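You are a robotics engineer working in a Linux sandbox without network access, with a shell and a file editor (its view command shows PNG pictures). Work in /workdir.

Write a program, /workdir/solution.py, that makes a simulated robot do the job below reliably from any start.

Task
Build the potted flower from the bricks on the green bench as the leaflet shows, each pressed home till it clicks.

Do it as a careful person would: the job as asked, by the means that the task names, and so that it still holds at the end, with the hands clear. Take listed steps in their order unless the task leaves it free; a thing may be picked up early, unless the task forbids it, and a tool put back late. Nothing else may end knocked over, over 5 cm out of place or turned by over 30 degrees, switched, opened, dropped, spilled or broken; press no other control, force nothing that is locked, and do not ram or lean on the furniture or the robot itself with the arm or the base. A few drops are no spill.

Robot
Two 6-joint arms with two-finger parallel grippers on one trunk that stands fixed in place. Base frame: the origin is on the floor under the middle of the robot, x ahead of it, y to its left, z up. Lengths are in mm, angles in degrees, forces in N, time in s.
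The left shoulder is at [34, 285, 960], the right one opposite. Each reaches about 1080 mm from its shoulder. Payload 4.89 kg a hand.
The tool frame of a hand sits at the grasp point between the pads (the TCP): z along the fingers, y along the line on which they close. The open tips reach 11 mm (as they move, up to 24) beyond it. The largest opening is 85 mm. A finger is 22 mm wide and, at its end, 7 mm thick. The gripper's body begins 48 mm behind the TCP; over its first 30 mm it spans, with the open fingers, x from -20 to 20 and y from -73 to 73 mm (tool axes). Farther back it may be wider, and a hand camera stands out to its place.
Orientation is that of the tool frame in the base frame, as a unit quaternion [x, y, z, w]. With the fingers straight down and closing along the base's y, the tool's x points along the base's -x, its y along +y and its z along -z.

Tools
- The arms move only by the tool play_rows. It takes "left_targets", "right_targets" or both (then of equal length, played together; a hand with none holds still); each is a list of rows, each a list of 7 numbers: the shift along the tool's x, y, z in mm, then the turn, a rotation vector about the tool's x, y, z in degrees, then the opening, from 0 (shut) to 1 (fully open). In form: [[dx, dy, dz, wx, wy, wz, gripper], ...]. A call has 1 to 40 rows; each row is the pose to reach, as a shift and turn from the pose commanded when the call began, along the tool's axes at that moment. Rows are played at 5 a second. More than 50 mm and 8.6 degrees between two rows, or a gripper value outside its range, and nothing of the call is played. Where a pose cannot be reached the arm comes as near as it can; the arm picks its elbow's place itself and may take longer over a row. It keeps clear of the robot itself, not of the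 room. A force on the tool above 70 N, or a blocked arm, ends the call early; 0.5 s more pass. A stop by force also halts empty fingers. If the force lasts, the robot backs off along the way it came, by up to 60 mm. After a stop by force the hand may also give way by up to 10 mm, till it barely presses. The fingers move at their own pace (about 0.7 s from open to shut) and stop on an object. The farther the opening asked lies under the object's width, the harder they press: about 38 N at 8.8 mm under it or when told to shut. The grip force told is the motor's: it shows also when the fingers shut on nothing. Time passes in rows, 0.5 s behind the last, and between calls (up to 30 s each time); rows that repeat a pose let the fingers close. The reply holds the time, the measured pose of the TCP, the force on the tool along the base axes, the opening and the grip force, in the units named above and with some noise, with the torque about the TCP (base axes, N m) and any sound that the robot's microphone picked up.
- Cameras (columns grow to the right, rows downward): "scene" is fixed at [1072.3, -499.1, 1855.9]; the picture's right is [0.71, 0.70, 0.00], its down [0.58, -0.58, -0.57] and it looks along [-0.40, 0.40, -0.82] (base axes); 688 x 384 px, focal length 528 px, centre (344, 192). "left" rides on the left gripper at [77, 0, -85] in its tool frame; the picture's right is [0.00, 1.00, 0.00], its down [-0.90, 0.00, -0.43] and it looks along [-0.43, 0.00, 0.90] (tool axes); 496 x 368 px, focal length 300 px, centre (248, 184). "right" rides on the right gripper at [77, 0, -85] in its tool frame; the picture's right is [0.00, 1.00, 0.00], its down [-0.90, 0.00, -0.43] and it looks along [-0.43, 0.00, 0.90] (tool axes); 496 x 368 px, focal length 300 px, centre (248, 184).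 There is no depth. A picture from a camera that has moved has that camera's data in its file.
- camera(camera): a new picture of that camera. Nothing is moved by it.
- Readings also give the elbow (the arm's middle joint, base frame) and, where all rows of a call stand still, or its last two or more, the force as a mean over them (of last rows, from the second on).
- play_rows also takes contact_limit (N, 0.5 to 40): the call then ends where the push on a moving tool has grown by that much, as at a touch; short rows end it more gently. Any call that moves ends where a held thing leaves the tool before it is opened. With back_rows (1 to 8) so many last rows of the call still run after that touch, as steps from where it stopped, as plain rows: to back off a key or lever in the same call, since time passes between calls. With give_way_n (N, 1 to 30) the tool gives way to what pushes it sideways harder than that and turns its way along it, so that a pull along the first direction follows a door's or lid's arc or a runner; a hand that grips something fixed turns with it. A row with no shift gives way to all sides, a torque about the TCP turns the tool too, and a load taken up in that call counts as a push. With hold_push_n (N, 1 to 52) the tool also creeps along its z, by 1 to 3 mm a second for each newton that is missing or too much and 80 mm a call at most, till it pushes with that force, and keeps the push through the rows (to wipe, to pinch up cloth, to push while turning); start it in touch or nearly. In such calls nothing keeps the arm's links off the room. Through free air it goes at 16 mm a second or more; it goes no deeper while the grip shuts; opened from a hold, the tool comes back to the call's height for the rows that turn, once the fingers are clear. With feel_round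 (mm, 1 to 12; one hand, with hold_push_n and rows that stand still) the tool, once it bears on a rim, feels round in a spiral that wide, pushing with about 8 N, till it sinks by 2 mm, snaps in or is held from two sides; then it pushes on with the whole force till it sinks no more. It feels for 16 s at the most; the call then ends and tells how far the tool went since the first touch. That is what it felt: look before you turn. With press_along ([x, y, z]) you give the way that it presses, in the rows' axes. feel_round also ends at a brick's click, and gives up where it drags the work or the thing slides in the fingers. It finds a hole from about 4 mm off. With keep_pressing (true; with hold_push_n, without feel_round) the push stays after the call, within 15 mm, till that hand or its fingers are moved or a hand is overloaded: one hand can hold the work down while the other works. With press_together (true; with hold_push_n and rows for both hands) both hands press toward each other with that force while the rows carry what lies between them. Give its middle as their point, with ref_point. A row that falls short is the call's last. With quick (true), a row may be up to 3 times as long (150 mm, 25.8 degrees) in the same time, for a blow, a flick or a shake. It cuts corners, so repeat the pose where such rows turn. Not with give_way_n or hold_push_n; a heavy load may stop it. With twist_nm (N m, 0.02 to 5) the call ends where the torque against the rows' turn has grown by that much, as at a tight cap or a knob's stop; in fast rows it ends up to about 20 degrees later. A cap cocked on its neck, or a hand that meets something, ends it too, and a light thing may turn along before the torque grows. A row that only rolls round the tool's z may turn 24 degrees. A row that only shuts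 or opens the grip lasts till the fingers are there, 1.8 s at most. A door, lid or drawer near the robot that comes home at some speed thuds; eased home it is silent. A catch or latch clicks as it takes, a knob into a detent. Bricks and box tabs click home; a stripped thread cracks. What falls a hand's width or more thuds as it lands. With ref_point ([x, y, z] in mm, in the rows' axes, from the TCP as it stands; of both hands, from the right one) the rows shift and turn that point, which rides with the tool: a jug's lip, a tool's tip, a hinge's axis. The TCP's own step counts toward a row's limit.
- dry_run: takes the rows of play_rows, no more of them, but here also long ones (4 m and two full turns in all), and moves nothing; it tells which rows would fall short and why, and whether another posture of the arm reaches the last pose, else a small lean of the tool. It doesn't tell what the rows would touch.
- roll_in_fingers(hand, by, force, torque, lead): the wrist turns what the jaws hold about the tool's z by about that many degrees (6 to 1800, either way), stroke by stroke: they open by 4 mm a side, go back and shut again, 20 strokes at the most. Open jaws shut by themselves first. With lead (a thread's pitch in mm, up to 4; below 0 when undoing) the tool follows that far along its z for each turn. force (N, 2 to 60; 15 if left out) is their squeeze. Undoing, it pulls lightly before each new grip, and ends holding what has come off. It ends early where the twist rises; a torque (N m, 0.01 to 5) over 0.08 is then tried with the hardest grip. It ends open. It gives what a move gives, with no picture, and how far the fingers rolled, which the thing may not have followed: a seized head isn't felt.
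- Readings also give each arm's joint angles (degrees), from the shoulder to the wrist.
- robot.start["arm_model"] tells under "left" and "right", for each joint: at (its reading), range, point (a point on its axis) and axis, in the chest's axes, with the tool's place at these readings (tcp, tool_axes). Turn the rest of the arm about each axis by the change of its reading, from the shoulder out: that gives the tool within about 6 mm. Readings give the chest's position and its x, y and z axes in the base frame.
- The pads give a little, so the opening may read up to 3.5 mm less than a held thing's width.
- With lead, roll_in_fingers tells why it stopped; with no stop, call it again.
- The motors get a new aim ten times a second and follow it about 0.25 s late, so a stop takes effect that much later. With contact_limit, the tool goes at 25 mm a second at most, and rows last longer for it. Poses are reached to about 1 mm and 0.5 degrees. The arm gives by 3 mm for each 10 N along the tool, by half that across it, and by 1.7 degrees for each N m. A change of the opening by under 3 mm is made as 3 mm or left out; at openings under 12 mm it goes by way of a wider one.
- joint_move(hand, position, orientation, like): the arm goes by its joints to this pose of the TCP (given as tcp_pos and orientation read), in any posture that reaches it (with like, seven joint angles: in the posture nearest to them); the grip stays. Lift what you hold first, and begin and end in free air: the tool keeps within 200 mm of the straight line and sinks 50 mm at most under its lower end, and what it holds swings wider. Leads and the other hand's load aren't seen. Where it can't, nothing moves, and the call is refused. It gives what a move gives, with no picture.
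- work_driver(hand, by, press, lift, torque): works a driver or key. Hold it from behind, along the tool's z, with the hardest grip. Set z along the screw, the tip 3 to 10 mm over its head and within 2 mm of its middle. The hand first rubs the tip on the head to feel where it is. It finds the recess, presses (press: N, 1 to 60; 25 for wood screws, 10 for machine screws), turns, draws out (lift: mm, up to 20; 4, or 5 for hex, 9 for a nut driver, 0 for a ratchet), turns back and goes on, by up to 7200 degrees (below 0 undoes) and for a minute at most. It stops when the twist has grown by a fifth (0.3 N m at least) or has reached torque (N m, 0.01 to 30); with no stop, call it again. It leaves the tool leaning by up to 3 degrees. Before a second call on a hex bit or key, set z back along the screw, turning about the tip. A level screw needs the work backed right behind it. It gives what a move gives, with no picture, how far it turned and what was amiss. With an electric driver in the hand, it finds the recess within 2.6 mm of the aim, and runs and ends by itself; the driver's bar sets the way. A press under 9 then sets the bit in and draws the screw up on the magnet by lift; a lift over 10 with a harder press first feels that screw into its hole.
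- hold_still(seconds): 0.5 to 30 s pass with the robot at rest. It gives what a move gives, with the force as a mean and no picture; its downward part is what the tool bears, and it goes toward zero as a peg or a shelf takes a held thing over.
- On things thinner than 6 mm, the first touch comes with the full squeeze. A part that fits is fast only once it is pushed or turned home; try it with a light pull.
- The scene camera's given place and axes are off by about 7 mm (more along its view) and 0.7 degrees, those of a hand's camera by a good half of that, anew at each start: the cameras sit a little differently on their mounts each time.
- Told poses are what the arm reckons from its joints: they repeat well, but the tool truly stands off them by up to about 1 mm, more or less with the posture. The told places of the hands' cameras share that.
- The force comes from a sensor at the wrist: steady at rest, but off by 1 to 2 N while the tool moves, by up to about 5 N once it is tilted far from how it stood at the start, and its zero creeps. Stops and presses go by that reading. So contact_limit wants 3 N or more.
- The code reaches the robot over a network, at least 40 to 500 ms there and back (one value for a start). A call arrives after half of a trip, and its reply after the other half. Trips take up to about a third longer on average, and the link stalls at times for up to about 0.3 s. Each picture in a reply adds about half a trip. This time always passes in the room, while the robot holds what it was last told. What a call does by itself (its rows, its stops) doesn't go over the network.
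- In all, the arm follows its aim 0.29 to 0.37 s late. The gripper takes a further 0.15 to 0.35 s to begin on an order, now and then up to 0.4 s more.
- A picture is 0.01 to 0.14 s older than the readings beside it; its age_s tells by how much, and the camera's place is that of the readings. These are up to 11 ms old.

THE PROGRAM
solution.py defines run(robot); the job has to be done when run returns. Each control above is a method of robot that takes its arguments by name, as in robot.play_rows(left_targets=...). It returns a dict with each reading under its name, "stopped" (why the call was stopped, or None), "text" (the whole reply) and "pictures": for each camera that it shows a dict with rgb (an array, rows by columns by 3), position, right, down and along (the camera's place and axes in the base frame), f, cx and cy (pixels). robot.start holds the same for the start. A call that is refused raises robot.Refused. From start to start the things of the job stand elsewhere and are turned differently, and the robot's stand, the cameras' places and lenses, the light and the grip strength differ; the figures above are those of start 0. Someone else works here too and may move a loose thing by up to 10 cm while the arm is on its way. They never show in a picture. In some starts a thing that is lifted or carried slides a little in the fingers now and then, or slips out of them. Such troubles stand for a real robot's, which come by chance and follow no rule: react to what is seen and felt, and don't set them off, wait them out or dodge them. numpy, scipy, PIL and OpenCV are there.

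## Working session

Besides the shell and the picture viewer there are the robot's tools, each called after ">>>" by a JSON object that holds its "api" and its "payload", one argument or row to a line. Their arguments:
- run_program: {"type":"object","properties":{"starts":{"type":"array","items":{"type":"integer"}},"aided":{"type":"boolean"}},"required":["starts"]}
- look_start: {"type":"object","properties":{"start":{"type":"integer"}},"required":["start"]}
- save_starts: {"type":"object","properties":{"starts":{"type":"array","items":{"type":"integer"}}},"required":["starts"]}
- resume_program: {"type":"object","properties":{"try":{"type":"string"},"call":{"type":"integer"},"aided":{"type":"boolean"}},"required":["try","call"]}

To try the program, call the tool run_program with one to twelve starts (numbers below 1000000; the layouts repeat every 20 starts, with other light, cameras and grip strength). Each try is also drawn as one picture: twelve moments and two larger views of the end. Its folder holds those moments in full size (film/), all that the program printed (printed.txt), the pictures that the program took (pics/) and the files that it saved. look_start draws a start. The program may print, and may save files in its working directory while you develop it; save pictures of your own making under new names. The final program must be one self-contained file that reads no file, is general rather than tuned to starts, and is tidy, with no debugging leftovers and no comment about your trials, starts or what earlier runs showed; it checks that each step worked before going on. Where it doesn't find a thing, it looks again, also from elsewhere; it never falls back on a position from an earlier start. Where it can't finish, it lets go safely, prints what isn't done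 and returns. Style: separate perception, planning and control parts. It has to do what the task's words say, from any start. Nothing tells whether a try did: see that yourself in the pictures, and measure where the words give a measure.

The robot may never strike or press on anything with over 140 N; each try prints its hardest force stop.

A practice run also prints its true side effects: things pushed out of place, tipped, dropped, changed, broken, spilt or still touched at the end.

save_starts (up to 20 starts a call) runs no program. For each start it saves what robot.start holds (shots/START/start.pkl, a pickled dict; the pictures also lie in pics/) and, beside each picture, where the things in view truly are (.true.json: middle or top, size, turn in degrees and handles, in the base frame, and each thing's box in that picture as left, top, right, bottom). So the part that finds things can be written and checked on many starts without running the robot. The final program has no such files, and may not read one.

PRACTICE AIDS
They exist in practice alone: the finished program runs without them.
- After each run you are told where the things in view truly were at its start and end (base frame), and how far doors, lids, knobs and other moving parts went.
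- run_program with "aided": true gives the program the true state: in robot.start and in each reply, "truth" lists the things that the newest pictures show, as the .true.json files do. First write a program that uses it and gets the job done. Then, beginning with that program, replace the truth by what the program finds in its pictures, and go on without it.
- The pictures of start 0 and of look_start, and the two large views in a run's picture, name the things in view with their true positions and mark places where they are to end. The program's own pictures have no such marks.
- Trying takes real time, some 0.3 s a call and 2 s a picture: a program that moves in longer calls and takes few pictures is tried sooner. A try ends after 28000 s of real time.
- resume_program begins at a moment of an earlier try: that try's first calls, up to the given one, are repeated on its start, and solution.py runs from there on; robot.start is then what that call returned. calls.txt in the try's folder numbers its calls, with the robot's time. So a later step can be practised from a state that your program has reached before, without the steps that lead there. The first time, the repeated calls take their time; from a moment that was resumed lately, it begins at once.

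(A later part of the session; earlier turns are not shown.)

```bash
cd /workdir; cat src/b_see2.py src/b_see3.py
```

```text
@lru_cache(maxsize=None)
def leaflet_probes():
    """Points in the leaflet's frame, with what each earns if it shows paper and if it shows bench."""
    half, lean = LEAFLET_WIDTH / 2, pose(turn=(-LEAFLET_LEAN, 0, 0))
    across, up = np.linspace(25 - half, half - 25, 12), np.linspace(25, LEAFLET_HEIGHT - 25, 7)
    rows = [(*carry(lean, (x, 0, z)), 0.5, -0.5) for x in across[::2] for z in up[1::2]]
    for gap in (4, 10, 22):
        rows += [(*carry(lean, (x, 0, gap)), 1, -1) for x in across]
        rows += [(x, -gap, 0, -1, 1) for x in across]
        for side in (-1, 1):
            rows += [(*carry(lean, (side * (half - gap), 0, z)), 1, -1) for z in up]
            rows += [(*carry(lean, (side * (half + gap), 0, z)), -0.5, 0.3) for z in up]
    return np.array(rows, np.float32)


def leaflet_scores(view, trials, bench):
    """How well each trial (x, y, yaw of the leaflet's lower edge) parts paper from bench, up to 1."""
    probes = leaflet_probes()
    foot, turn = trials[:, :2] @ (1, 1j), np.exp(1j * np.radians(trials[:, 2]))
    flat = foot[:, None] + turn[:, None] * (probes[:, :2] @ (1, 1j))
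    pixels = view.project(np.stack([flat.real, flat.imag, np.broadcast_to(probes[:, 2] + bench, flat.shape)], -1))
    earned = (view.look_up(view.shows("white", "grey"), pixels) @ probes[:, 3]
              + view.look_up(view.shows("bench"), pixels) @ probes[:, 4])
    eye = (view.camera[:2, 3] @ (1, 1j) - foot) / turn
    height, lean = view.camera[2, 3] - bench, np.radians(LEAFLET_LEAN)
    facing = (height * np.sin(lean) - eye.imag * np.cos(lean)) / np.hypot(np.abs(eye), height)
    return earned * np.clip(facing / 0.35, 0, 1) / np.maximum(probes[:, 3:].max(1), 0).sum()


def leaflet_share(view, leaflet):
    return leaflet_scores(view, np.array([[*leaflet[:2, 3], heading(leaflet[:3, 0])]]), leaflet[2, 3])[0]


def find_leaflet(views, bench):
    """The leaflet's pose and the largest share of its outline that one view bears out."""
    def scores(trials):
        return sum(leaflet_scores(view, trials, bench) * (0.5 if view.opening is None else 1) for view in views)

    seeds = []
    for view in views:
        border = grown(opened(view.shows("white", "grey"), 3), 5) & view.shows("bench")
        seeds.append(view.on_level(np.argwhere(border)[:, ::-1], bench)[:, :2])
    seeds = np.unique(np.round(np.vstack(seeds) / 20), axis=0) * 20
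    seeds = seeds[np.linalg.norm(seeds, axis=1) < 1500]
    if not len(seeds):
        return None, 0.0
    batches = [np.c_[seeds, np.full(len(seeds), yaw)] for yaw in range(0, 360, 6)]
    best = np.vstack(batches)[np.concatenate([scores(batch) for batch in batches]).argmax()]
    for shift, turn in ((12, 2.0), (5, 1.0), (2, 0.4)):
        ticks = np.arange(-4, 5)
        trials = best + np.stack(np.meshgrid(ticks * shift, ticks * shift, ticks * turn), -1).reshape(-1, 3)
        best = trials[scores(trials).argmax()]
    leaflet = level_pose(*best[:2], bench, best[2])
    return leaflet, max(leaflet_share(view, leaflet) for view in views)


Fit = namedtuple("Fit", "part edges filled covered seen")


def grown(mask, pixels):
    return cv2.dilate(np.uint8(mask), cv2.getStructuringElement(cv2.MORPH_ELLIPSE, (2 * pixels + 1,) * 2)) > 0


def opened(mask, pixels):
    """The mask without its thin shreds."""
    return cv2.morphologyEx(np.uint8(mask), cv2.MORPH_OPEN, np.ones((pixels, pixels), np.uint8)) > 0


def closed(mask, pixels):
    """The mask without its small holes."""
    return cv2.morphologyEx(np.uint8(mask), cv2.MORPH_CLOSE, np.ones((pixels, pixels), np.uint8)) > 0


def colour_mask(view, colour):
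    return closed(opened(view.shows(colour, "grey") if colour in ("black", "white") else view.shows(colour), 3), 5)


Blob = namedtuple("Blob", "mask middle inland")


def blobs(view, mask, ground, level, least=200, most=16000):
    """The mask's patches of a likely size (in square mm), each with the share of its rim that lies on the ground."""
    count, numbers, stats, middles = cv2.connectedComponentsWithStats(np.uint8(mask))
    for number in range(1, count):
        area = stats[number, cv2.CC_STAT_AREA]
        if area > 40 and least < area / view.scale_at(view.on_level(middles[number], level)) ** 2 < most:
            patch = numbers == number
            rim = grown(patch, 7) & ~grown(patch, 3) & view.open_field
            if rim.any() and ground[rim].mean() > 0.2:
                yield Blob(patch, middles[number], ground[rim].mean())


def blob_frame(view, blob, level):
    """The middle and the diagonal of the smallest rectangle round a blob, seen as lying at that level."""
    middle, sides, _ = cv2.minAreaRect(np.float32(view.on_level(np.argwhere(blob)[:, ::-1] + 0.5, level)[:, :2]))
    return middle, np.hypot(*sides)


def weigh(view, part, mask, free, others):
    """How far a part's edges and silhouette agree with the picture and with the mask of its colour."""
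    match, shape = judge(view, [part], others), view.silhouette([part])
    near = grown(shape, int(6 * view.scale_at(part.middle)) + 2)
    common, shown = (shape & mask).sum(), (shape & free).sum()
    return Fit(part, match.edges, common / max(shown, 1), common / max((near & mask).sum(), 1),
               min(match.seen, shown / max(shape.sum(), 1)))


def merit(fit):
    return 1.5 * fit.edges + fit.filled + fit.covered


def fit_blob(view, blob, free, kind, bench, others):
    """The best way for a part to stand upright on the bench in a blob."""
    middle, diagonal = blob_frame(view, blob, bench + kind.height / 2)
    is_whole = not (grown(blob, 3) & ~free).any()
    radius = np.clip((diagonal - np.hypot(*kind.size[:2])) / 2, 7 if is_whole else kind.size[0] / 2, 50)
    frame = find_near(view, [Part(kind, np.eye(4))], level_pose(*middle, bench, 0), radius,
                      np.arange(0, kind.symmetry, 7.5), others, view.spread)
    return weigh(view, Part(kind, frame), blob, free, others)


def parts_in_blob(view, blob, free, colour, bench, others):
    """The upright parts that explain a blob."""
    found, kinds = [], [kind for kind in KINDS if kind.colour == colour]
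    while blob.sum() > 60 and len(found) < 4:
        best = max((fit_blob(view, blob, free, kind, bench, others) for kind in kinds), key=merit)
        taken = grown(view.silhouette([best.part]), 2)
        could_be_longer = best.part.kind.long < max(kind.long for kind in kinds)
        if (best.seen < 0.7 or best.edges < 0.6 or best.filled < 0.65 or best.covered < 0.78 or merit(best) < 2.65
                or could_be_longer and free[grown(taken, 2)].mean() < 0.97):
            break
        found.append(put_down(best.part, bench))
        blob = opened(blob & ~taken, 5)
    return found


class Outline:
    """What one view tells of a part that lies at an odd angle: the patch it must cover, and where it cannot be."""

    WAYS = np.stack([np.cos(np.arange(16) * np.pi / 8), np.sin(np.arange(16) * np.pi / 8)])

    def __init__(self, view, patch, allowed, spot):
        self.view, self.patch, self.scale = view, patch, view.scale_at(spot)
        pixels = np.argwhere(patch)[:, ::-1] + 0.5
        self.middle, self.extent = pixels.mean(0), (pixels @ self.WAYS).max(0)
        self.astray = cv2.distanceTransform(np.uint8(~allowed), cv2.DIST_L2, 3)

    def misfit(self, points):
        """For each set of corner points: the mean square (mm) of how far it strays and how far it falls short."""
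        pixels = self.view.project(points)
        misses = (self.view.look_up(self.astray, pixels), self.extent - (pixels @ self.WAYS).max(1))
        return sum(np.mean(np.clip(miss / self.scale, 0, 12) ** 2, 1) for miss in misses)


def meeting_point(outlines, guess):
    """The point nearest to the rays through the middles of the outlines."""
    weight, pull = 0.002 * np.eye(3), 0.002 * guess
    for outline in outlines:
        eye = outline.view.camera[:3, 3]
        ray = outline.view.on_level(outline.middle, guess[2]) - eye
        across = np.eye(3) - np.outer(ray, ray) / (ray @ ray)
        weight, pull = weight + across, pull + across @ eye
    return np.linalg.solve(weight, pull)


def poses_in_outlines(outlines, kind, spot, bench, others):
    """A few different poses in which a part would show in these outlines, found by a random search."""
    studs = CORNERS[1::2] * (*(kind.size[:2] / 2 - 4.6), kind.top) if kind.studded else np.zeros((0, 3))
    body = np.vstack([CORNERS, CORNERS[:4] * (0, 1, 1)]) + (0, 0, 1)
    shape = np.vstack([body * kind.size / 2, studs]) - (0, 0, kind.top / 2)
    solids = [(part.pose @ pose((0, 0, part.kind.height / 2)), part.kind.size / 2) for part in others
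              if np.linalg.norm(part.middle - spot) < 110]
    dice = np.random.default_rng(0)

    def misfit(turns, middles):
        points = middles[:, None] + shape @ turns.transpose(0, 2, 1)
        inner = np.concatenate([points, (points + middles[:, None]) / 2], 1)
        sunk = np.minimum(box_gaps(inner, 0.0, solids, 0.0), points[..., 2].min(1) - bench)
        return sum(outline.misfit(points) for outline in outlines) + 0.3 * sunk ** 2

    turns = Rotation.from_quat(dice.normal(size=(4000, 4))).as_matrix()
    middles = spot + dice.normal(0, 4, (len(turns), 3))
    kept = np.argsort(misfit(turns, middles))[:400:4]
    turns, middles, chains = turns[kept], middles[kept], np.arange(len(kept))
    for step in np.geomspace(1, 0.06, 30):
        change = step * dice.normal(size=(16, len(chains), 6)) * (np.arange(16) > 0)[:, None, None]
        turns = Rotation.from_rotvec(0.16 * change[..., :3].reshape(-1, 3)).as_matrix() @ np.tile(turns, (16, 1, 1))
        middles = (middles + 4 * change[..., 3:]).reshape(-1, 3)
        costs = misfit(turns, middles)
        kept = costs.reshape(16, -1).argmin(0) * len(chains) + chains
        turns, middles, costs = turns[kept], middles[kept], costs[kept]
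    frames = []
    for turn, middle in zip(turns[np.argsort(costs)], middles[np.argsort(costs)]):
        frame = pose(middle)
        frame[:3, :3] = turn
        if all(turn_between(frame @ pose(turn=(0, 0, angle)), other) > 12
               for other in frames for angle in range(0, 360, kind.symmetry)):
            frames += [frame, frame @ pose(turn=(180, 0, 0))]
    return [frame @ pose((0, 0, -kind.top / 2)) for frame in frames[:8]]


def levelled(part, bench):
    """The part laid flat on the bench, if it nearly lies so."""
    axis = np.abs(part.pose[2, :3]).argmax()
    up = part.pose[:3, axis] * np.sign(part.pose[2, axis])
    if up[2] < np.cos(np.radians(3)) or part.lowest > bench + 2.5:
        return part
    turn = pose(part.middle, np.degrees(np.cross(up, (0, 0, 1)))) @ pose(-part.middle)
    return put_down(Part(part.kind, turn @ part.pose), bench)


def locate(outlines, kinds, spot, bench, others):
    """The part, lying at any angle and height, that best explains the outlines of several views; or None."""
    views, fits = [outline.view for outline in outlines], []
    for kind in kinds:
        for frame in poses_in_outlines(outlines, kind, spot, bench, others):
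            part = Part(kind, frame)
            part = Part(kind, settle(views, [Part(kind, np.eye(4))], frame, (4,) * 3 + (8,) * 3, others,
                                     pose(part.middle), (7, 5) + FINE_REACHES))
            matches = [judge(view, [part], others) for view in views]
            covered = [grown(outline.view.silhouette([part]), 2)[outline.patch].mean() for outline in outlines]
            if part.lowest > bench - 3 and not any(clash(part, other) for other in others):
                fits.append(Fit(part, *np.mean(matches, 0)[:2], np.mean(covered), 1.0))
    best = max(fits, key=merit, default=None)
    if best is None or best.edges < 0.55 or best.filled < 0.6 or best.covered < 0.85:
        return None
    return levelled(best.part, bench)


def held_pose(view, held):
    """Where the part truly sits between the fingers (tool frame), or None if it does not show there."""
    group, expected = [Part(held.kind, np.eye(4))], view.tool @ held.pose
    pivot = view.tool @ pose(held.middle)
    fits = [settle([view], group, expected, (3, 1, 0.4, 0.3, 0.4, 0.5), pivot=pivot),
            settle([view], group, expected, (5, 1, 4, 0.5, 6, 0.7), pivot=pivot, reaches=(7, 5) + FINE_REACHES)]
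    scores = [judge(view, moved(group, fit)).edges for fit in fits]
    if max(scores) < 0.75:
        trials = [pivot @ pose((x, 0, z), (0, pitch, 0)) @ inverse(pivot) @ expected for x in range(-18, 19, 3)
                  for z in range(-3, 13, 3) for pitch in range(-30, 31, 6)]
        rough = sweep(view, group, trials, shift_grid(3, 1.5))
        fits.append(settle([view], group, rough, (5, 1, 4, 0.5, 6, 0.7), pivot=pivot))
        scores.append(judge(view, moved(group, fits[-1])).edges)
    has_slid = np.linalg.norm(fits[1][:3, 3] - fits[0][:3, 3]) > 1.2 or turn_between(*fits[:2]) > 1.2
    scores[0] += 0.0 if has_slid else 0.05
    return inverse(view.tool) @ fits[np.argmax(scores)] if max(scores) > 0.6 else None


def seat_pose(view, top, held):
    """Where the next part belongs, fitted with most weight on the studs right under it."""
    seat, model = top.base @ SLOTS[top.built].place, assembly(np.eye(4), top.built)
    frame = settle([view], model, top.base, (1, 1, 0.4, 0.3, 0.3, 1), held, pose(seat[:3, 3]), FINE_REACHES[2:])
    seat = frame @ SLOTS[top.built].place
    return level_pose(*seat[:3, 3], heading(seat[:3, 0]))


def calibrate(views, base):
    """How the camera truly sits against its told place, from close views of the bare base plate; None if unsure."""
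    plate = [Part(BASE, np.eye(4))]
    fits = [(view, find_near(view, plate, base, 18, range(-6, 7, 3), spread=ANY_HEIGHT)) for view in views]
    fits = [(view, fit) for view, fit in fits if judge(view, moved(plate, fit)).edges > 0.65]
    if len(fits) < 3:
        return None
    corners, spread = corners_of(plate[0].box), np.array([4, 4, 4, 0.4, 0.4, 0.4, 20, 20, 20])

    def sights(numbers):
        frame = base @ level_pose(*numbers[6:8], 0, numbers[8])
        return [(view, view.told @ pose(numbers[:3], numbers[3:6]), plate, frame, ()) for view, _ in fits]

    def misses(numbers):
        return np.concatenate([view.pinhole(carry(inverse(camera) @ frame, corners)) - view.project(carry(fit, corners))
                               for (view, camera, _, frame, _), (_, fit) in zip(sights(numbers), fits)]).ravel()

    rough = least_squares(lambda numbers: np.append(misses(numbers), numbers / spread), np.zeros(9)).x
    if np.sqrt(np.mean(misses(rough) ** 2)) > 1.2:
        return None
    numbers = rough + align(lambda change: sights(rough + change), spread, FINE_REACHES[2:])
    return pose(numbers[:3], numbers[3:6])


CELL = 15.0
CELLS = np.stack(np.meshgrid(np.arange(0, 1230, CELL), np.arange(-1230, 1230, CELL), indexing="ij"), -1)
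Clue = namedtuple("Clue", "colour spot")


def cells_near(spot, radius):
    return np.linalg.norm(CELLS - spot[:2], axis=2) < radius


def well_seen(cameras, points):
    """For each hand camera and point: whether a part there would show whole and large enough."""
    local = (points - cameras[:, None, :3, 3]) @ cameras[:, :3, :3]
    depth = np.maximum(local[..., 2], 1.0)
    return ((depth < 480) & (np.abs(local[..., 0]) + 40 < 0.78 * depth)
            & (local[..., 1] - 40 > -0.58 * depth) & (local[..., 1] + 20 < 0.16 * depth))


class Worktop:
    """What the pictures so far tell about the bench and the things on it."""

    def __init__(self):
        self.height = USUAL_BENCH_HEIGHT
        self.leaflet, self.leaflet_margin = None, 30.0
        self.base, self.built = None, 0
        self.loose, self.clues = [], []
        self.fresh, self.plant_is_fresh = [], False
        self.bare, self.cluttered, self.hinted = np.zeros((3, *CELLS.shape[:2]), bool)
        self.looked = np.zeros(CELLS.shape[:2])

    @property
    def cells(self):
        return np.dstack([CELLS, np.full(CELLS.shape[:2], self.height)])

    @property
    def plant(self):
        return [] if self.base is None else assembly(self.base, self.built)

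    @property
    def fixtures(self):
        return [] if self.leaflet is None else leaflet_boxes(self.leaflet, self.leaflet_margin)

    @property
    def interest(self):
        """How much each cell is worth looking at."""
        return (0.02 + grown(self.bare, 4) + 40 * self.hinted) * 0.1 ** self.looked

    def missing(self, held=()):
        """The kinds of which fewer lie in sight than the rest of the flower needs."""
        needed, known = [slot.kind for slot in SLOTS[self.built:]], [part.kind for part in (*self.loose, *held)]
        return [kind for kind in KINDS if needed.count(kind) > known.count(kind)]

    def hint(self, spot, radius, afresh=True):
        near = cells_near(spot, radius)
        self.hinted |= near
        if afresh:
            self.looked[near] = 0

    def add_clue(self, colour, spot):
        """Notes a place where a part of that colour seems to be, though it could not be made out."""
        self.clues = [clue for clue in self.clues if clue.colour != colour or np.linalg.norm(clue.spot - spot) > 40]
        self.clues.append(Clue(colour, spot))

    def doubt(self, part):
        """Forgets a part that was not as expected, so that it is looked for afresh."""
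        self.loose = [other for other in self.loose if other is not part]
        self.hint(part.middle, 130)

    def set_height(self, height):
        lift = pose((0, 0, height - self.height))
        self.height, self.base, self.loose = height, lift @ self.base, moved(self.loose, lift)

    def unexplained(self, view, parts):
        """A mask of the picture without the leaflet and these parts."""
        known = view.cover(corners_of(box) for box in self.fixtures[:1]) | grown(view.silhouette(parts), 2)
        return view.open_field & ~known

    def spot_behind(self, view, pixel):
        """Where the middle of a part that shows at this pixel may be: on the plant, or else on the bench."""
        ray = view.on_level(pixel, self.height + np.arange(170, 9, -5)[:, None])
        gaps = box_gaps(ray[:, None], 0.0, [part.box for part in self.plant], 20.0)
        return next((spot for spot, gap in zip(ray, gaps) if gap < 6), ray[-1])

    def note_bench(self, view):
        count, numbers, stats, _ = cv2.connectedComponentsWithStats(np.uint8(closed(view.shows("bench"), 5)))
        if count > 1:
            largest = (numbers == 1 + stats[1:, cv2.CC_STAT_AREA].argmax()) & view.open_field
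            self.bare |= view.look_up(largest, view.project(self.cells))

    def take_overview(self, view):
        """From the fixed camera: where the bench lies, and where something of a wanted colour shows."""
        self.note_bench(view)
        free, level = self.unexplained(view, self.plant + self.loose), self.height + 10
        for colour in {kind.colour for kind in self.missing() + [BASE]}:
            for blob in blobs(view, colour_mask(view, colour) & free, view.shows("bench"), level, least=400):
                self.hint(view.on_level(blob.middle, level), 20)

    def take_in(self, view, held=()):
        """From a hand's camera: brings the plant and the loose parts up to date."""
        self.note_bench(view)
        self.follow_plant(view, list(held))
        free = self.unexplained(view, self.plant + list(held))
        self.follow_loose(view, free, list(held))
        in_sight = view.look_up(free, view.project(self.cells))
        self.looked += in_sight & well_seen(view.camera[None], self.cells.reshape(-1, 3)).reshape(in_sight.shape)

    def follow_plant(self, view, held):
        model, found = assembly(np.eye(4), self.built), None
        in_front = held + [part for part in self.loose if not part.stands_on(self.height)]

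        def fit(guess, radius, angles):
            frame = find_near(view, model, guess, radius, angles, in_front, view.spread)
            match = judge(view, moved(model, frame), in_front)
            return frame if match.edges > 0.65 and match.colour > 0.5 and match.seen > 0.5 else None

        is_due = self.base is not None and judge(view, self.plant, in_front).seen > 0.5
        if is_due:
            found = fit(self.base, 6, (0,))
        if found is None:
            yaw, level = 0 if self.base is None else heading(self.base[:3, 0]), self.height + PLATE
            blue = colour_mask(view, BASE.colour) & self.unexplained(view, held if is_due else held + self.plant)
            for blob in blobs(view, blue, view.shows("bench"), level, least=900):
                guess = level_pose(*blob_frame(view, blob.mask, level)[0], self.height, yaw)
                if found is None:
                    guess = find_near(view, model, guess, 40, range(-42, 43, 6), in_front, view.spread)
                    found = fit(guess, 8, (-3, 0, 3))
        self.plant_is_fresh = found is not None
        if found is not None:
            self.base = level_pose(*found[:2, 3], self.height, heading(found[:3, 0]))
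        elif is_due:
            self.hint(self.base[:3, 3], 150, afresh=False)

    def follow_part(self, view, part, mask, free, others):
        """Whether a known part is due to show in the view, and the part as it shows there or None."""
        on_bench = part.stands_on(self.height)
        if (weigh(view, part, mask, free, others) if on_bench else judge(view, [part], others)).seen < 0.5:
            return False, None
        frame = find_near(view, [Part(part.kind, np.eye(4))], part.pose, 4, (0,), others, view.spread)
        if on_bench:
            fit = weigh(view, Part(part.kind, frame), mask, free, others)
            shows = fit.edges > 0.68 and fit.covered > 0.88 and merit(fit) > 2.6
        else:
            match = judge(view, [Part(part.kind, frame)], others)
            shows = match.edges > 0.55 and match.colour > 0.55
        return True, put_down(Part(part.kind, frame), part.lowest) if shows else None

    def follow_loose(self, view, free, held):
        others = self.plant + held
        masks = {kind.colour: colour_mask(view, kind.colour) & free for kind in KINDS}
        fresh, unseen = [], []
        for part in self.loose:
            is_due, seen = self.follow_part(view, part, masks[part.kind.colour], free, others)
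            if seen:
                fresh.append(seen)
            elif is_due and view.shows("bench")[view.silhouette([part]) & view.open_field].mean() > 0.6:
                self.hint(part.middle, 130)
            else:
                unseen.append(part)
        free, puzzles = free & ~grown(view.silhouette(fresh), 2), []
        ground = view.shows("bench") | grown(view.silhouette(fresh + others), 2)
        for colour, mask in masks.items():
            for blob in blobs(view, mask & free, ground, self.height + 10):
                found = parts_in_blob(view, blob.mask, free, colour, self.height, others)
                fresh += [part for part in found if not any(clash(part, other) for other in fresh + others)]
                if not found and blob.inland > 0.6 and not view.look_up(view.silhouette(unseen), blob.middle):
                    puzzles.append(Clue(colour, self.spot_behind(view, blob.middle)))
        self.fresh = fresh
        self.loose = fresh + [part for part in unseen if not any(clash(part, other) for other in fresh)]
        for clue in puzzles:
            self.add_clue(*clue)
        self.clues = [clue for clue in self.clues
                      if not any(part.kind.colour == clue.colour and np.linalg.norm(part.middle - clue.spot) < 25
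                                 for part in fresh)]

    def outline_near(self, view, colour, spot):
        """The outline of the unexplained patch of that colour that shows nearest to a spot, or None."""
        known, mask = self.plant + self.loose, colour_mask(view, colour)
        free, scale, pixel = self.unexplained(view, known), view.scale_at(spot), view.project(spot)
        ground = view.shows("bench") | ~free
        near = [blob for blob in blobs(view, opened(mask & free, 3), ground, spot[2], least=60)
                if np.linalg.norm(blob.middle - pixel) < 90 * scale and blob.inland > 0.45]
        if not near:
            return None
        main = min(near, key=lambda blob: np.linalg.norm(blob.middle - pixel) / np.sqrt(blob.mask.sum()))
        hiding = view.silhouette([part for part in known if part.kind.colour != colour and part.kind != BASE])
        return Outline(view, main.mask, mask | hiding | ~view.open_field, spot)

    def add_stray(self, outlines, colour, spot):
        """Makes out a missing part from its outlines in several views."""
        kinds = [kind for kind in self.missing() if kind.colour == colour]
        part = locate(outlines, kinds, spot, self.height, self.plant + self.loose)
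        if part:
            self.loose.append(part)


def clash(first, second):
    """Whether two parts would have to stand in each other."""
    def inside(part, other):
        frame, half = other.box
        core = carry(part.box[0], np.vstack([CORNERS, np.zeros(3)]) * np.maximum(part.box[1] - 6, 0))
        return (np.abs(carry(inverse(frame), core)) < half).all(1).any()

    return inside(first, second) or inside(second, first)
```

```bash
cd /workdir; cat src/c_plan.py src/d_control.py
```

```text
# ======================================================================================================
# Planning
# ======================================================================================================

ROW_SHIFT, ROW_TURN = 40.0, 7.5
ROLL_LIMIT, ROLL_SPARE = 173.0, 6.0
AMPLE_GAP, TRAVEL_MARGIN, ARM_MARGIN, TIP_CLEARANCE, OPENING_SPARE = 30.0, 8.0, 4.0, 0.8, 12.0
LOOK_HEIGHT, LIFT, ABOVE_LEAFLET = 55.0, 30.0, 340.0
BUILDER, EASY_REACH = "right", (420.0, 880.0)
TILT_RANGE = (-52.0, 80.0)
PARKING = {"right": tool_pose((280, -560, 1250), -30), "left": tool_pose((317, 727, 1320), 70)}

Arm = namedtuple("Arm", "reached azimuth centres radii")


def arm_azimuth(side, wrists):
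    """The heading of the arm's plane with the wrist at these places."""
    way = wrists - ARM_FOOT[side]
    spread = np.maximum(np.hypot(way[:, 0], way[:, 1]), WRIST_ASIDE + 1)
    return heading(way) - ARM_INWARD[side] * np.degrees(np.arcsin(WRIST_ASIDE / spread))


def arm_links(side, tools, roll_spare=ROLL_SPARE):
    """For a stack of tool poses: whether the arm reaches them, its heading, and balls that cover its links."""
    foot, approach = ARM_FOOT[side], tools[:, :3, 2]
    wrist = tools[:, :3, 3] - WRIST_TO_TCP * approach - foot
    azimuth = np.radians(arm_azimuth(side, wrist + foot))
    out = np.stack([np.cos(azimuth), np.sin(azimuth), 0 * azimuth], 1)
    across = np.stack([-np.sin(azimuth), np.cos(azimuth), 0 * azimuth], 1)
    ahead = np.cross(approach, across)
    ahead /= np.maximum(np.linalg.norm(ahead, axis=1, keepdims=True), 1e-6)
    aside = ARM_INWARD[side] * across
    knuckle = wrist - WRIST_AHEAD * ahead
    forearm_end = knuckle - WRIST_ASIDE * aside
    span = np.linalg.norm(forearm_end, axis=1)
    rise = np.arctan2(forearm_end[:, 2], np.sum(forearm_end * out, 1))
    rise += np.arccos(np.clip((UPPER_ARM ** 2 + span ** 2 - FOREARM ** 2) / (2 * UPPER_ARM * span), -1, 1))
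    elbow = UPPER_ARM * (out * np.cos(rise)[:, None] + np.outer(np.sin(rise), (0, 0, 1)))
    roll = np.degrees(np.arctan2(np.sum(tools[:, :3, 1] * ahead, 1), np.sum(tools[:, :3, 1] * across, 1)))
    reached = ((span < UPPER_ARM + FOREARM - 3) & (span > 150) & (np.abs(roll) < ROLL_LIMIT - roll_spare)
               & (np.abs(np.sum(approach * across, 1)) < 0.93))
    links = ((0.6 * elbow + 138 * aside, elbow + 138 * aside, 56, 4), (elbow, elbow + 160 * aside, 60, 4),
             (elbow, forearm_end, 46, 12), (forearm_end - 15 * aside, knuckle, 46, 5),
             (knuckle - 15 * ahead, wrist, 45, 4), (wrist - 20 * approach, wrist + 125 * approach, 42, 6))
    centres = [a[:, None] + (b - a)[:, None] * np.linspace(0, 1, count)[:, None] for a, b, _, count in links]
    radii = np.concatenate([np.full(count, float(radius)) for _, _, radius, count in links])
    return Arm(reached, np.degrees(azimuth), np.concatenate(centres, 1) + foot, radii)


def part_balls(held):
    """Balls in the tool frame that cover a held part."""
    half = held.kind.size[:2] / 2 - 3
    grid = [(x, y, z) for x in np.linspace(-1, 1, 2 * held.kind.long + 1) * half[0]
            for y in np.linspace(-1, 1, 3) * half[1] for z in (3.0, held.kind.top - 3)]
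    return np.c_[carry(held.pose, grid), np.full(len(grid), 3.0)]


def place_balls(tools, balls):
    return balls[:, :3] @ tools[:, :3, :3].transpose(0, 2, 1) + tools[:, None, :3, 3]


def glide(side, start, goal, shift=ROW_SHIFT, turn=ROW_TURN):
    """Poses on the straight way from start to goal, one for each row, turning the way the wrist allows."""
    ends = np.stack([start, goal])
    azimuths = arm_azimuth(side, ends[:, :3, 3] - WRIST_TO_TCP * ends[:, :3, 2])
    angles = np.array([yaw_and_tilt(start), yaw_and_tilt(goal)])
    angles[:, 0] = azimuths + wrap(angles[:, 0] - azimuths)
    way, swing = goal[:3, 3] - start[:3, 3], angles[1] - angles[0]
    count = max(1, int(np.ceil(max(np.linalg.norm(way) / shift, np.linalg.norm(swing) / turn))))
    while True:
        shares = np.concatenate([[0], (np.arange(count) + 0.5) / count if count > 1 else [], [1]])
        places = start[:3, 3] + np.outer(shares, way)
        sway = arm_azimuth(side, places)
        sway -= sway[0] + shares * (sway[-1] - sway[0])
        yaws, tilts = angles[0, 0] + shares * swing[0] + sway, angles[0, 1] + shares * swing[1]
        if np.hypot(np.diff(yaws), np.diff(tilts)).max() <= turn + 0.3:
            return [*tool_pose(places, yaws, tilts)[1:-1], goal]
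        count += 1


class Room:
    """What an arm has to keep clear of: its stand, the bench, the leaflet, the plant and the loose parts but one."""

    def __init__(self, top, side=BUILDER, without=None, built=None):
        plant = top.plant if built is None else assembly(top.base, built)
        self.side, self.bench = side, top.height
        self.boxes = stand_boxes(side) + top.fixtures + [part.box for part in plant + top.loose if part is not without]

    def gaps(self, tools, opening, held=None, roll_spare=ROLL_SPARE):
        """Per tool pose: the gap left by the fingers and what they hold, and that of the rest of the arm."""
        tools = np.asarray(tools)
        arm = arm_links(self.side, tools, roll_spare)
        fingers, body = hand_balls(round(opening))
        if held is not None:
            fingers = np.vstack([fingers, part_balls(held)])
        centres = np.concatenate([arm.centres, place_balls(tools, body)], 1)
        radii = np.concatenate([arm.radii, body[:, 3]])
        arm_gap = np.minimum(box_gaps(centres, radii, self.boxes, AMPLE_GAP),
                             (centres[..., 2] - radii).min(1) - self.bench)
        finger_gap = box_gaps(place_balls(tools, fingers), fingers[:, 3], self.boxes, AMPLE_GAP)
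        return finger_gap, np.where(arm.reached, arm_gap, -np.inf)

    def gap(self, tools, opening, held=None, roll_spare=ROLL_SPARE):
        return np.minimum(*self.gaps(tools, opening, held, roll_spare))

    def gap_from_above(self, tools, opening, held=None, roll_spare=ROLL_SPARE):
        """Per tool pose: the least gap on the last stretch of the way down to it."""
        stack = np.concatenate([shifted(np.asarray(tools), (0, 0, height)) for height in (0, 20, LOOK_HEIGHT)])
        fingers, arm = self.gaps(stack, opening, held, roll_spare)
        return np.minimum(fingers, arm - ARM_MARGIN).reshape(3, -1).min(0)

    def route(self, start, goal, opening, held=None):
        """The lowest clear way from start to goal as a list of row poses, or None."""
        ends = self.gap([start, goal], opening, held, 0)
        if ends[1] < 0:
            return None
        needed = min(TRAVEL_MARGIN, max(ends.min(), -AMPLE_GAP) - 0.5)
        low, high = sorted([start[2, 3], goal[2, 3]])
        lowest = self.bench + ABOVE_LEAFLET if high > self.bench + 1.4 * ABOVE_LEAFLET else low
        for height in lowest + np.array([0, 15, 30, 50, 75, 105, 140, 180, 230, 290, 350]):
            for pull in (0.0, 0.1, 0.25):
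                over = [shifted(end, np.append(pull * (ARM_FOOT[self.side] - end[:3, 3])[:2], height - end[2, 3]))
                        for end in (start, goal) if end[2, 3] < height - 1]
                legs = list(zip([start, *over], [*over, goal]))
                fine = [tool for leg in legs for tool in glide(self.side, *leg, 15.0)]
                if self.gap(fine, opening, held, 0).min() >= needed:
                    return [tool for leg in legs for tool in glide(self.side, *leg)]
        return None


def facing_yaw(side, spots):
    """The tool's yaw that has the camera on the near side and the wrist in the middle of its range."""
    return heading(np.asarray(spots) - ARM_FOOT[side])


def effort(start, tools):
    """A rough measure of how long the way to each pose takes."""
    return np.linalg.norm(tools[:, :3, 3] - start[:3, 3], axis=1) / 2500 + (1 - tools[:, :3, 0] @ start[:3, 0]) / 8


def vantages(top, start, visited, lowest):
    """Poses of the builder's hand over the bench, best first by how much of interest its camera would newly see."""
    places = top.cells[::5, ::5][(grown(top.bare, 5) | cells_near(np.array([550, -50]), 250))[::5, ::5]]
    places = np.vstack([places + (0, 0, max(height, lowest)) for height in (190, 280)])
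    tools = np.vstack([tool_pose(places, facing_yaw(BUILDER, places) + yaw) for yaw in (-90, -30, 30, 90, 160)])
    tools = tools[arm_links(BUILDER, tools).reached]
    for earlier in visited:
        far = np.linalg.norm(tools[:, :3, 3] - earlier[:3, 3], axis=1) > 120
        tools = tools[far | (tools[:, :3, 0] @ earlier[:3, 0] < 0.7)]
    interest = top.interest.ravel()
    chosen = np.argsort(-interest)[:1500]
    points = np.float32(top.cells.reshape(-1, 3)[chosen])
    gains = np.concatenate([well_seen(np.float32(batch @ CAMERA_MOUNT), points) @ interest[chosen]
                            for batch in np.array_split(tools, 10)])
    return tools[np.argsort(-gains / (1 + effort(start, tools)))[:200]]


def close_ups(spot, start, eyes):
    """Poses of the builder's hand that show a spot from near by, best first: from another side than the eyes."""
    sight = carry(CAMERA_MOUNT, np.outer((190, 260, 340), (0, -0.17, 1)))
    yaws, tilts, depths = (grid.ravel() for grid in np.meshgrid(np.arange(0, 360, 20), (-25, 0, 20, 45), range(3)))
    tools = tool_pose((0, 0, 0), yaws, tilts)
    tools[:, :3, 3] = spot - np.einsum("nij,nj->ni", tools[:, :3, :3], sight[depths])
    lines = (tools @ CAMERA_MOUNT)[:, :3, 3] - spot
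    lines /= np.linalg.norm(lines, axis=1, keepdims=True)
    sameness = np.max([lines @ (eye - spot) / np.linalg.norm(eye - spot) for eye in eyes] + [0 * tilts + 0.55], 0)
    return tools[np.argsort(effort(start, tools) + 0.15 * depths + np.abs(tilts) / 300 + 2 * sameness)]


def calibration_poses(top):
    """Close views of the base plate that differ in turn, height, offset and tilt."""
    middle = top.base[:3, 3]
    for yaw, ahead, aside, height, tilt in ((-100, 40, 25, 100, 0), (-45, 0, 0, 65, 0), (-20, 75, -55, 160, 0),
                                            (0, 15, 0, 90, 20), (45, 20, 0, 70, 0), (90, 50, -20, 95, 0),
                                            (145, 10, 0, 75, 0)):
        frame = level_pose(*middle, facing_yaw(BUILDER, middle) + yaw)
        yield tool_pose(carry(frame, (ahead, aside, height)), heading(frame[:3, 0]), tilt)


Style = namedtuple("Style", "tilt skew slide lift", defaults=(0, 0, 0, 0))
Grasp = namedtuple("Grasp", "side part style tool width breadth opening")


def grips(part, bench, style=Style()):
    """Tool poses that have the part between the fingers by two opposite walls, with its width and its breadth there.

    The tool may tilt about the closing line, stand askew to the walls, slide along them and hold them higher up.
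    """
    corners, floor = corners_of(part.box), bench + TIP_CLEARANCE + FINGER_WIDTH / 2 * abs(np.sin(np.radians(style.tilt)))
    low, high = corners[:, 2].min(), corners[:, 2].max()
    tip_height = max(floor, (low + high) / 2 - 5.2, high - 28) + style.lift
    for line, width, length in zip(part.pose[:3, :2].T, part.kind.size[:2], part.kind.size[1::-1]):
        if abs(line[2]) < 0.5 and width < FULL_OPENING - 12 and abs(style.slide) < length / 2 - 10:
            for side in (line, -line):
                tool = tool_pose((0, 0, 0), heading(side) - 90 + style.skew, style.tilt)
                tip = part.middle + 3 * tool[:3, 2] + style.slide * np.cross(side, (0, 0, 1))
                tool[:3, 3] = (*tip[:2], tip_height) - tip_reach(width) * tool[:3, 2]
                yield tool, width, np.ptp(corners @ tool[:3, 1])


def grasps(room, part, styles):
    """The grasps in these styles that the arm can make, each with the gap that it leaves."""
    spare = OPENING_SPARE if room.side == BUILDER else 2 * OPENING_SPARE
    found = [Grasp(room.side, part, style, tool, width, breadth, min(FULL_OPENING, 2 * np.ceil((breadth + spare) / 2)))
             for style in styles for tool, width, breadth in grips(part, room.bench, style)]
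    options = []
    for opening in {grasp.opening for grasp in found}:
        group = [grasp for grasp in found if grasp.opening == opening and grasp.breadth < opening - 6]
        if group:
            options += zip(group, room.gap_from_above([grasp.tool for grasp in group], opening))
    return [(grasp, gap) for grasp, gap in options if gap > 0.5]


def regrasp(top, grasp):
    """The same grasp on the part as the newest picture shows it, or None if it is no longer about there."""
    for part in top.fresh:
        if part.kind == grasp.part.kind and part.pose[:3, 2] @ grasp.part.pose[:3, 2] > 0.95:
            for tool, width, breadth in grips(part, top.height, grasp.style):
                if (width == grasp.width and distance(tool, grasp.tool) < 12 and turn_between(tool, grasp.tool) < 12
                        and Room(top, grasp.side, part).gap_from_above([tool], grasp.opening, None, 0)[0] > -0.5):
                    return grasp._replace(part=part, tool=tool, breadth=breadth)
    return None


def as_held(grasp):
    """The part in the tool frame."""
    return Part(grasp.part.kind, inverse(grasp.tool) @ grasp.part.pose)


def discredit(grasp, failed):
    """A cost for being like one of the grasps that have failed."""
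    return 4 * sum(distance(grasp.tool, tool) < 15 and turn_between(grasp.tool, tool) < 8 for tool in failed)


def seatings(top, number, held, width):
    """The turns of a held part in its slot at which the fingers and the arm stay clear, with tool pose and gap."""
    slot, room = SLOTS[number], Room(top, built=number)
    turns = [level_pose(0, 0, 0, angle) for angle in range(0, 360, slot.kind.symmetry)]
    tools = top.base @ slot.place @ np.array(turns) @ inverse(held.pose)
    fingers, _ = room.gaps(tools, width + 1)
    _, arm = room.gaps(np.vstack([tools, shifted(tools, (0, 0, LOOK_HEIGHT))]), width + OPENING_SPARE)
    return [(turn, tool, gap) for turn, tool, finger_gap, gap in zip(turns, tools, fingers, arm.reshape(2, -1).min(0))
            if finger_gap > -0.5 and gap > ARM_MARGIN]


def is_held_square(held):
    """Whether the part sits so in the fingers that a push along them goes straight through its middle."""
    return -held.pose[2, 2] > np.cos(np.radians(4)) and abs(held.middle[0]) < 6


def neighbour_clearance(top):
    """A small level shift away from a part of the same layer that is already in place."""
    slot, before = SLOTS[top.built], SLOTS[top.built - 1]
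    away = top.base[:3, :3] @ slot.place[:3, 3] * (1, 1, 0)
    return 1.5 * away / np.linalg.norm(away) if before.step == slot.step else np.zeros(3)


def awkwardness(tool, gap):
    """Small where the wrist is near the middle of its range and the arm has room."""
    return abs(wrap(yaw_and_tilt(tool)[0] - facing_yaw(BUILDER, tool[:3, 3]))) / 60 + max(0, 25 - gap) / 5


def direct_grasps(top, part, number, room):
    """The grasps from straight above that let the builder set the part in a slot, as (cost, grasp)."""
    if part.stands_on(top.height):
        for grasp, gap in grasps(room, part, [Style()]):
            ways = seatings(top, number, as_held(grasp), grasp.width)
            if ways:
                yield (min(awkwardness(*way[1:]) for way in ways) + awkwardness(grasp.tool, AMPLE_GAP)
                       + max(0, 6 - gap) + (grasp.width > 40), grasp)


def is_handy(top, part, without):
    """Whether the builder can take the part from straight above, even when the plant has grown up to its slot."""
    numbers = [number for number in range(top.built, len(SLOTS)) if SLOTS[number].kind == part.kind]
    return all(any(direct_grasps(top, part, number, Room(top, BUILDER, without, number))) for number in numbers[-1:])


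def orient_base(top):
    """Of the two ways that the leaves can point on the square base plate, picks the one with more room to work."""
    def cost(base):
        top.base, total = base, 0.0
        for number, slot in enumerate(SLOTS):
            total += min((awkwardness(tool, gap) for grip, width, _ in grips(Part(slot.kind, np.eye(4)), 0.0)
                          for _, tool, gap in seatings(top, number, Part(slot.kind, inverse(grip)), width)),
                         default=100)
        return total

    top.base = min(turned(top.base, (0, 90)), key=cost)


def free_spots(top, radius, near, without=None):
    """Places on the bench, well in from its edge; the best first: near by and with free bench for that radius."""
    bench = top.bare.copy()
    for part in top.loose + top.plant[:1]:
        bench |= cells_near(part.middle, part.kind.size[0] / 2 + 2 * CELL)
    bench = closed(np.pad(bench, 5), 5)[5:-5, 5:-5] & ~top.cluttered
    inland = cv2.distanceTransform(np.uint8(np.pad(bench, 1)), cv2.DIST_L2, 5)[1:-1, 1:-1] * CELL
    spots = top.cells[inland > radius + CELL]
    clearance = box_gaps(spots[:, None] + (0, 0, 5), 0.0, Room(top, BUILDER, without).boxes, radius)
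    cost = np.linalg.norm(spots - near, axis=1) + 12 * (radius - clearance)
    return spots[[index for index in np.argsort(cost) if clearance[index] > radius / 2]]


def fingertip_height(tool, opening):
    """The height of the fingers' lowest corner."""
    return tool[2, 3] + tip_reach(opening) * tool[2, 2] - FINGER_WIDTH / 2 * abs(tool[2, 0])


def landing(held, width, spot, yaw, tilt):
    """The tool pose that sets a held part down on the spot, as low as part and fingers allow."""
    tool = tool_pose((0, 0, 0), yaw, tilt)
    part = moved([held], tool)[0]
    return shifted(tool, spot - (*part.middle[:2], min(part.lowest, fingertip_height(tool, width))))


def landings(top, side, held, width, start, tilt, without=None):
    """Tool poses that set a held part down on free bench in the builder's easy reach, those near the start first."""
    room, roll = Room(top, side, without), wrap(yaw_and_tilt(start)[0] - facing_yaw(side, start[:3, 3]))
    spots = free_spots(top, np.hypot(*held.kind.size[:2]) / 2 + 18, start[:3, 3], without)
    reach = np.linalg.norm((spots - ARM_FOOT[BUILDER])[:, :2], axis=1)
    spots = spots[(np.linalg.norm(spots - top.base[:3, 3], axis=1) > 150)
                  & (reach > EASY_REACH[0]) & (reach < EASY_REACH[1])]
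    rolls = sorted((roll, *range(-150, 151, 30)), key=lambda other: abs(other - roll))
    for spot in spots[:240:2]:
        tools = np.array([landing(held, width, spot, facing_yaw(side, spot) + yaw, tilt) for yaw in rolls])
        yield from tools[room.gap_from_above(tools, width + OPENING_SPARE, held) > 6][:5:2]


def righting_tilts(held):
    """Tilts of the tool at which a held part would come down with its studs up or, from upside down, on the way."""
    level = np.degrees(np.arctan2(held.pose[0, 2], -held.pose[2, 2]))
    short = (0, 90) if held.kind.height == BRICK else (0, 30, 58, 68)
    for rest in short:
        tilts = [tilt for tilt in wrap(level + np.array([-rest, rest])) if TILT_RANGE[0] < tilt < TILT_RANGE[1]]
        yield from ((tilt, rest) for tilt in dict.fromkeys(tilts))


Transfer = namedtuple("Transfer", "grasp landing")


def transfer_options(room, part, failed):
    """Grasps with the tilt at which to set the part down again, the most promising first."""
    stands = part.stands_on(room.bench)
    styles = [Style(tilt, skew, slide, lift) for tilt in (0, 15, 25, 35, 45, 55, 70, -15, -30, -45)
              for skew in ((0, -12, 12, -24, 24) if stands else (0,)) for slide in (0, -16, 16, -32, 32)
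              for lift in ((0,) if stands else (0, 2, 5))]
    lean = np.degrees(np.arccos(np.clip(part.pose[2, 2], -1, 1)))
    options = [((abs(grasp.style.tilt) + abs(tilt)) / 30 + abs(grasp.style.skew) / 6 + abs(grasp.style.slide) / 8
                + grasp.style.lift / 2 + max(0, 10 - gap) / 2 + rest / 20 + 5 * abs(as_held(grasp).pose[1, 2])
                + discredit(grasp, failed), grasp, tilt)
               for grasp, gap in grasps(room, part, styles) for tilt, rest in righting_tilts(as_held(grasp))
               if rest == 0 or rest < lean - 45 or part.lowest > room.bench + 2]
    return sorted(options, key=lambda option: option[0])


def neighbours(top, parts):
    """The other loose parts that lie near enough to these to be in the fingers' way, the nearest first."""
    def apart(other):
        return min((np.linalg.norm(other.middle - part.middle) for part in parts), default=np.inf)

    return sorted((other for other in top.loose if other not in parts and apart(other) < 80), key=apart)


def plan_transfer(top, part, failed):
    """A grasp and a landing pose that bring a part within the builder's reach or nearer to upright, or None."""
    rooms = {side: Room(top, side, part) for side in ARM_FOOT}
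    options = [(cost + 4 * (side != BUILDER), grasp, tilt) for side, room in rooms.items()
               for cost, grasp, tilt in transfer_options(room, part, failed)[:8]]
    for _, grasp, tilt in sorted(options, key=lambda option: option[0]):
        held, lifted = as_held(grasp), shifted(grasp.tool, (0, 0, LIFT))
        for tool in islice(landings(top, grasp.side, held, grasp.width, grasp.tool, tilt, part), 36):
            landed = put_down(moved([held], tool)[0], top.height)
            if ((not landed.upright or is_handy(top, landed, part))
                    and rooms[grasp.side].route(lifted, shifted(tool, (0, 0, LIFT)), grasp.width, held)):
                return Transfer(grasp, tool)
    return None


# ======================================================================================================
# Control
# ======================================================================================================

TOUCH = 5.0
PUSHES = (8, 14, 21, 30, 40)


class Hand:
    """One arm. Every move is reckoned from the measured pose, so errors do not add up."""

    def __init__(self, robot, side):
        self.robot, self.side = robot, side
        self.reading = robot.start
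        self.asked_opening = FULL_OPENING
        self.camera_fix = None
        self.clicks = 0

    @property
    def pose(self):
        tool = pose(self.reading[f"{self.side}_tcp_pos"])
        tool[:3, :3] = Rotation.from_quat(self.reading[f"{self.side}_orientation"]).as_matrix()
        return tool

    @property
    def height(self):
        return self.pose[2, 3]

    @property
    def opening(self):
        return self.reading[f"{self.side}_width"]

    def note(self, reply):
        self.reading = reply
        self.clicks += "click" in str(reply.get("heard", ""))
        return reply

    def view(self):
        return View(self.robot.camera(camera=self.side)["pictures"][self.side], self.camera_fix, self.opening)

    def as_seen_in(self, view, tool):
        """The pose to ask for so that the tool stands as planned against the things in a view just taken."""
        return self.pose @ inverse(view.tool) @ tool

    def play(self, tools, opening=None, **options):
        """Plays one row for each pose; tells why the call was stopped, or None."""
        if opening is not None:
            self.asked_opening = float(np.clip(opening, 0, FULL_OPENING))
        steps = inverse(self.pose) @ np.array(tools)
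        turns = Rotation.from_matrix(steps[:, :3, :3]).as_rotvec(degrees=True)
        rows = np.c_[steps[:, :3, 3], turns, np.full(len(steps), self.asked_opening / FULL_OPENING)].round(4)
        try:
            return self.note(self.robot.play_rows(**{f"{self.side}_targets": rows.tolist()}, **options))["stopped"]
        except self.robot.Refused as refusal:
            raise Trouble(f"a move was refused ({refusal})") from refusal

    def follow(self, tools, opening=None, within=3.0):
        """Goes through free air and comes to rest at the last pose."""
        goal, tools = tools[-1], list(tools)
        for _ in range(2):
            while tools:
                start = self.pose
                count = next((i for i, tool in enumerate(tools) if i == 38 or turn_between(start, tool) > 160),
                             len(tools))
                leg, tools = tools[:count], tools[count:]
                stopped = self.play(leg + [leg[-1]] * 2, opening)
                if stopped:
                    raise Trouble(f"the {self.side} arm was {stopped.split(';')[0]}")
                if distance(self.pose, leg[-1]) > 8 or turn_between(self.pose, leg[-1]) > 4:
                    raise Trouble(f"the {self.side} arm fell short of its goal")
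            if distance(self.pose, goal) <= within and turn_between(self.pose, goal) < 1:
                return
            tools = glide(self.side, self.pose, goal)

    def move(self, goal, opening=None, within=3.0):
        self.follow(glide(self.side, self.pose, goal, 25.0), opening, within)

    def rise(self, height):
        self.move(shifted(self.pose, (0, 0, height)))

    def feel(self, goal, limit=TOUCH):
        """Goes slowly toward the goal; tells whether a touch ended the move."""
        return bool(self.play(glide(self.side, self.pose, goal, 3.0), contact_limit=limit))

    def set_fingers(self, opening):
        self.play([self.pose] * 3, opening)

    def push(self, force):
        self.play([self.pose] * 6, hold_push_n=force)

    def press_home(self, seat_height, entry):
        """Pushes harder and harder till it clicks, then eases off; gives up on a part that rests above `entry`."""
        clicks = self.clicks
        for force in PUSHES:
            self.push(force)
            left = self.height - seat_height
            if self.clicks > clicks or left < -2.5 or (left > entry and force > PUSHES[0]):
                break
        self.push(1)

    def rest(self, seconds):
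        self.note(self.robot.hold_still(seconds=seconds))
```

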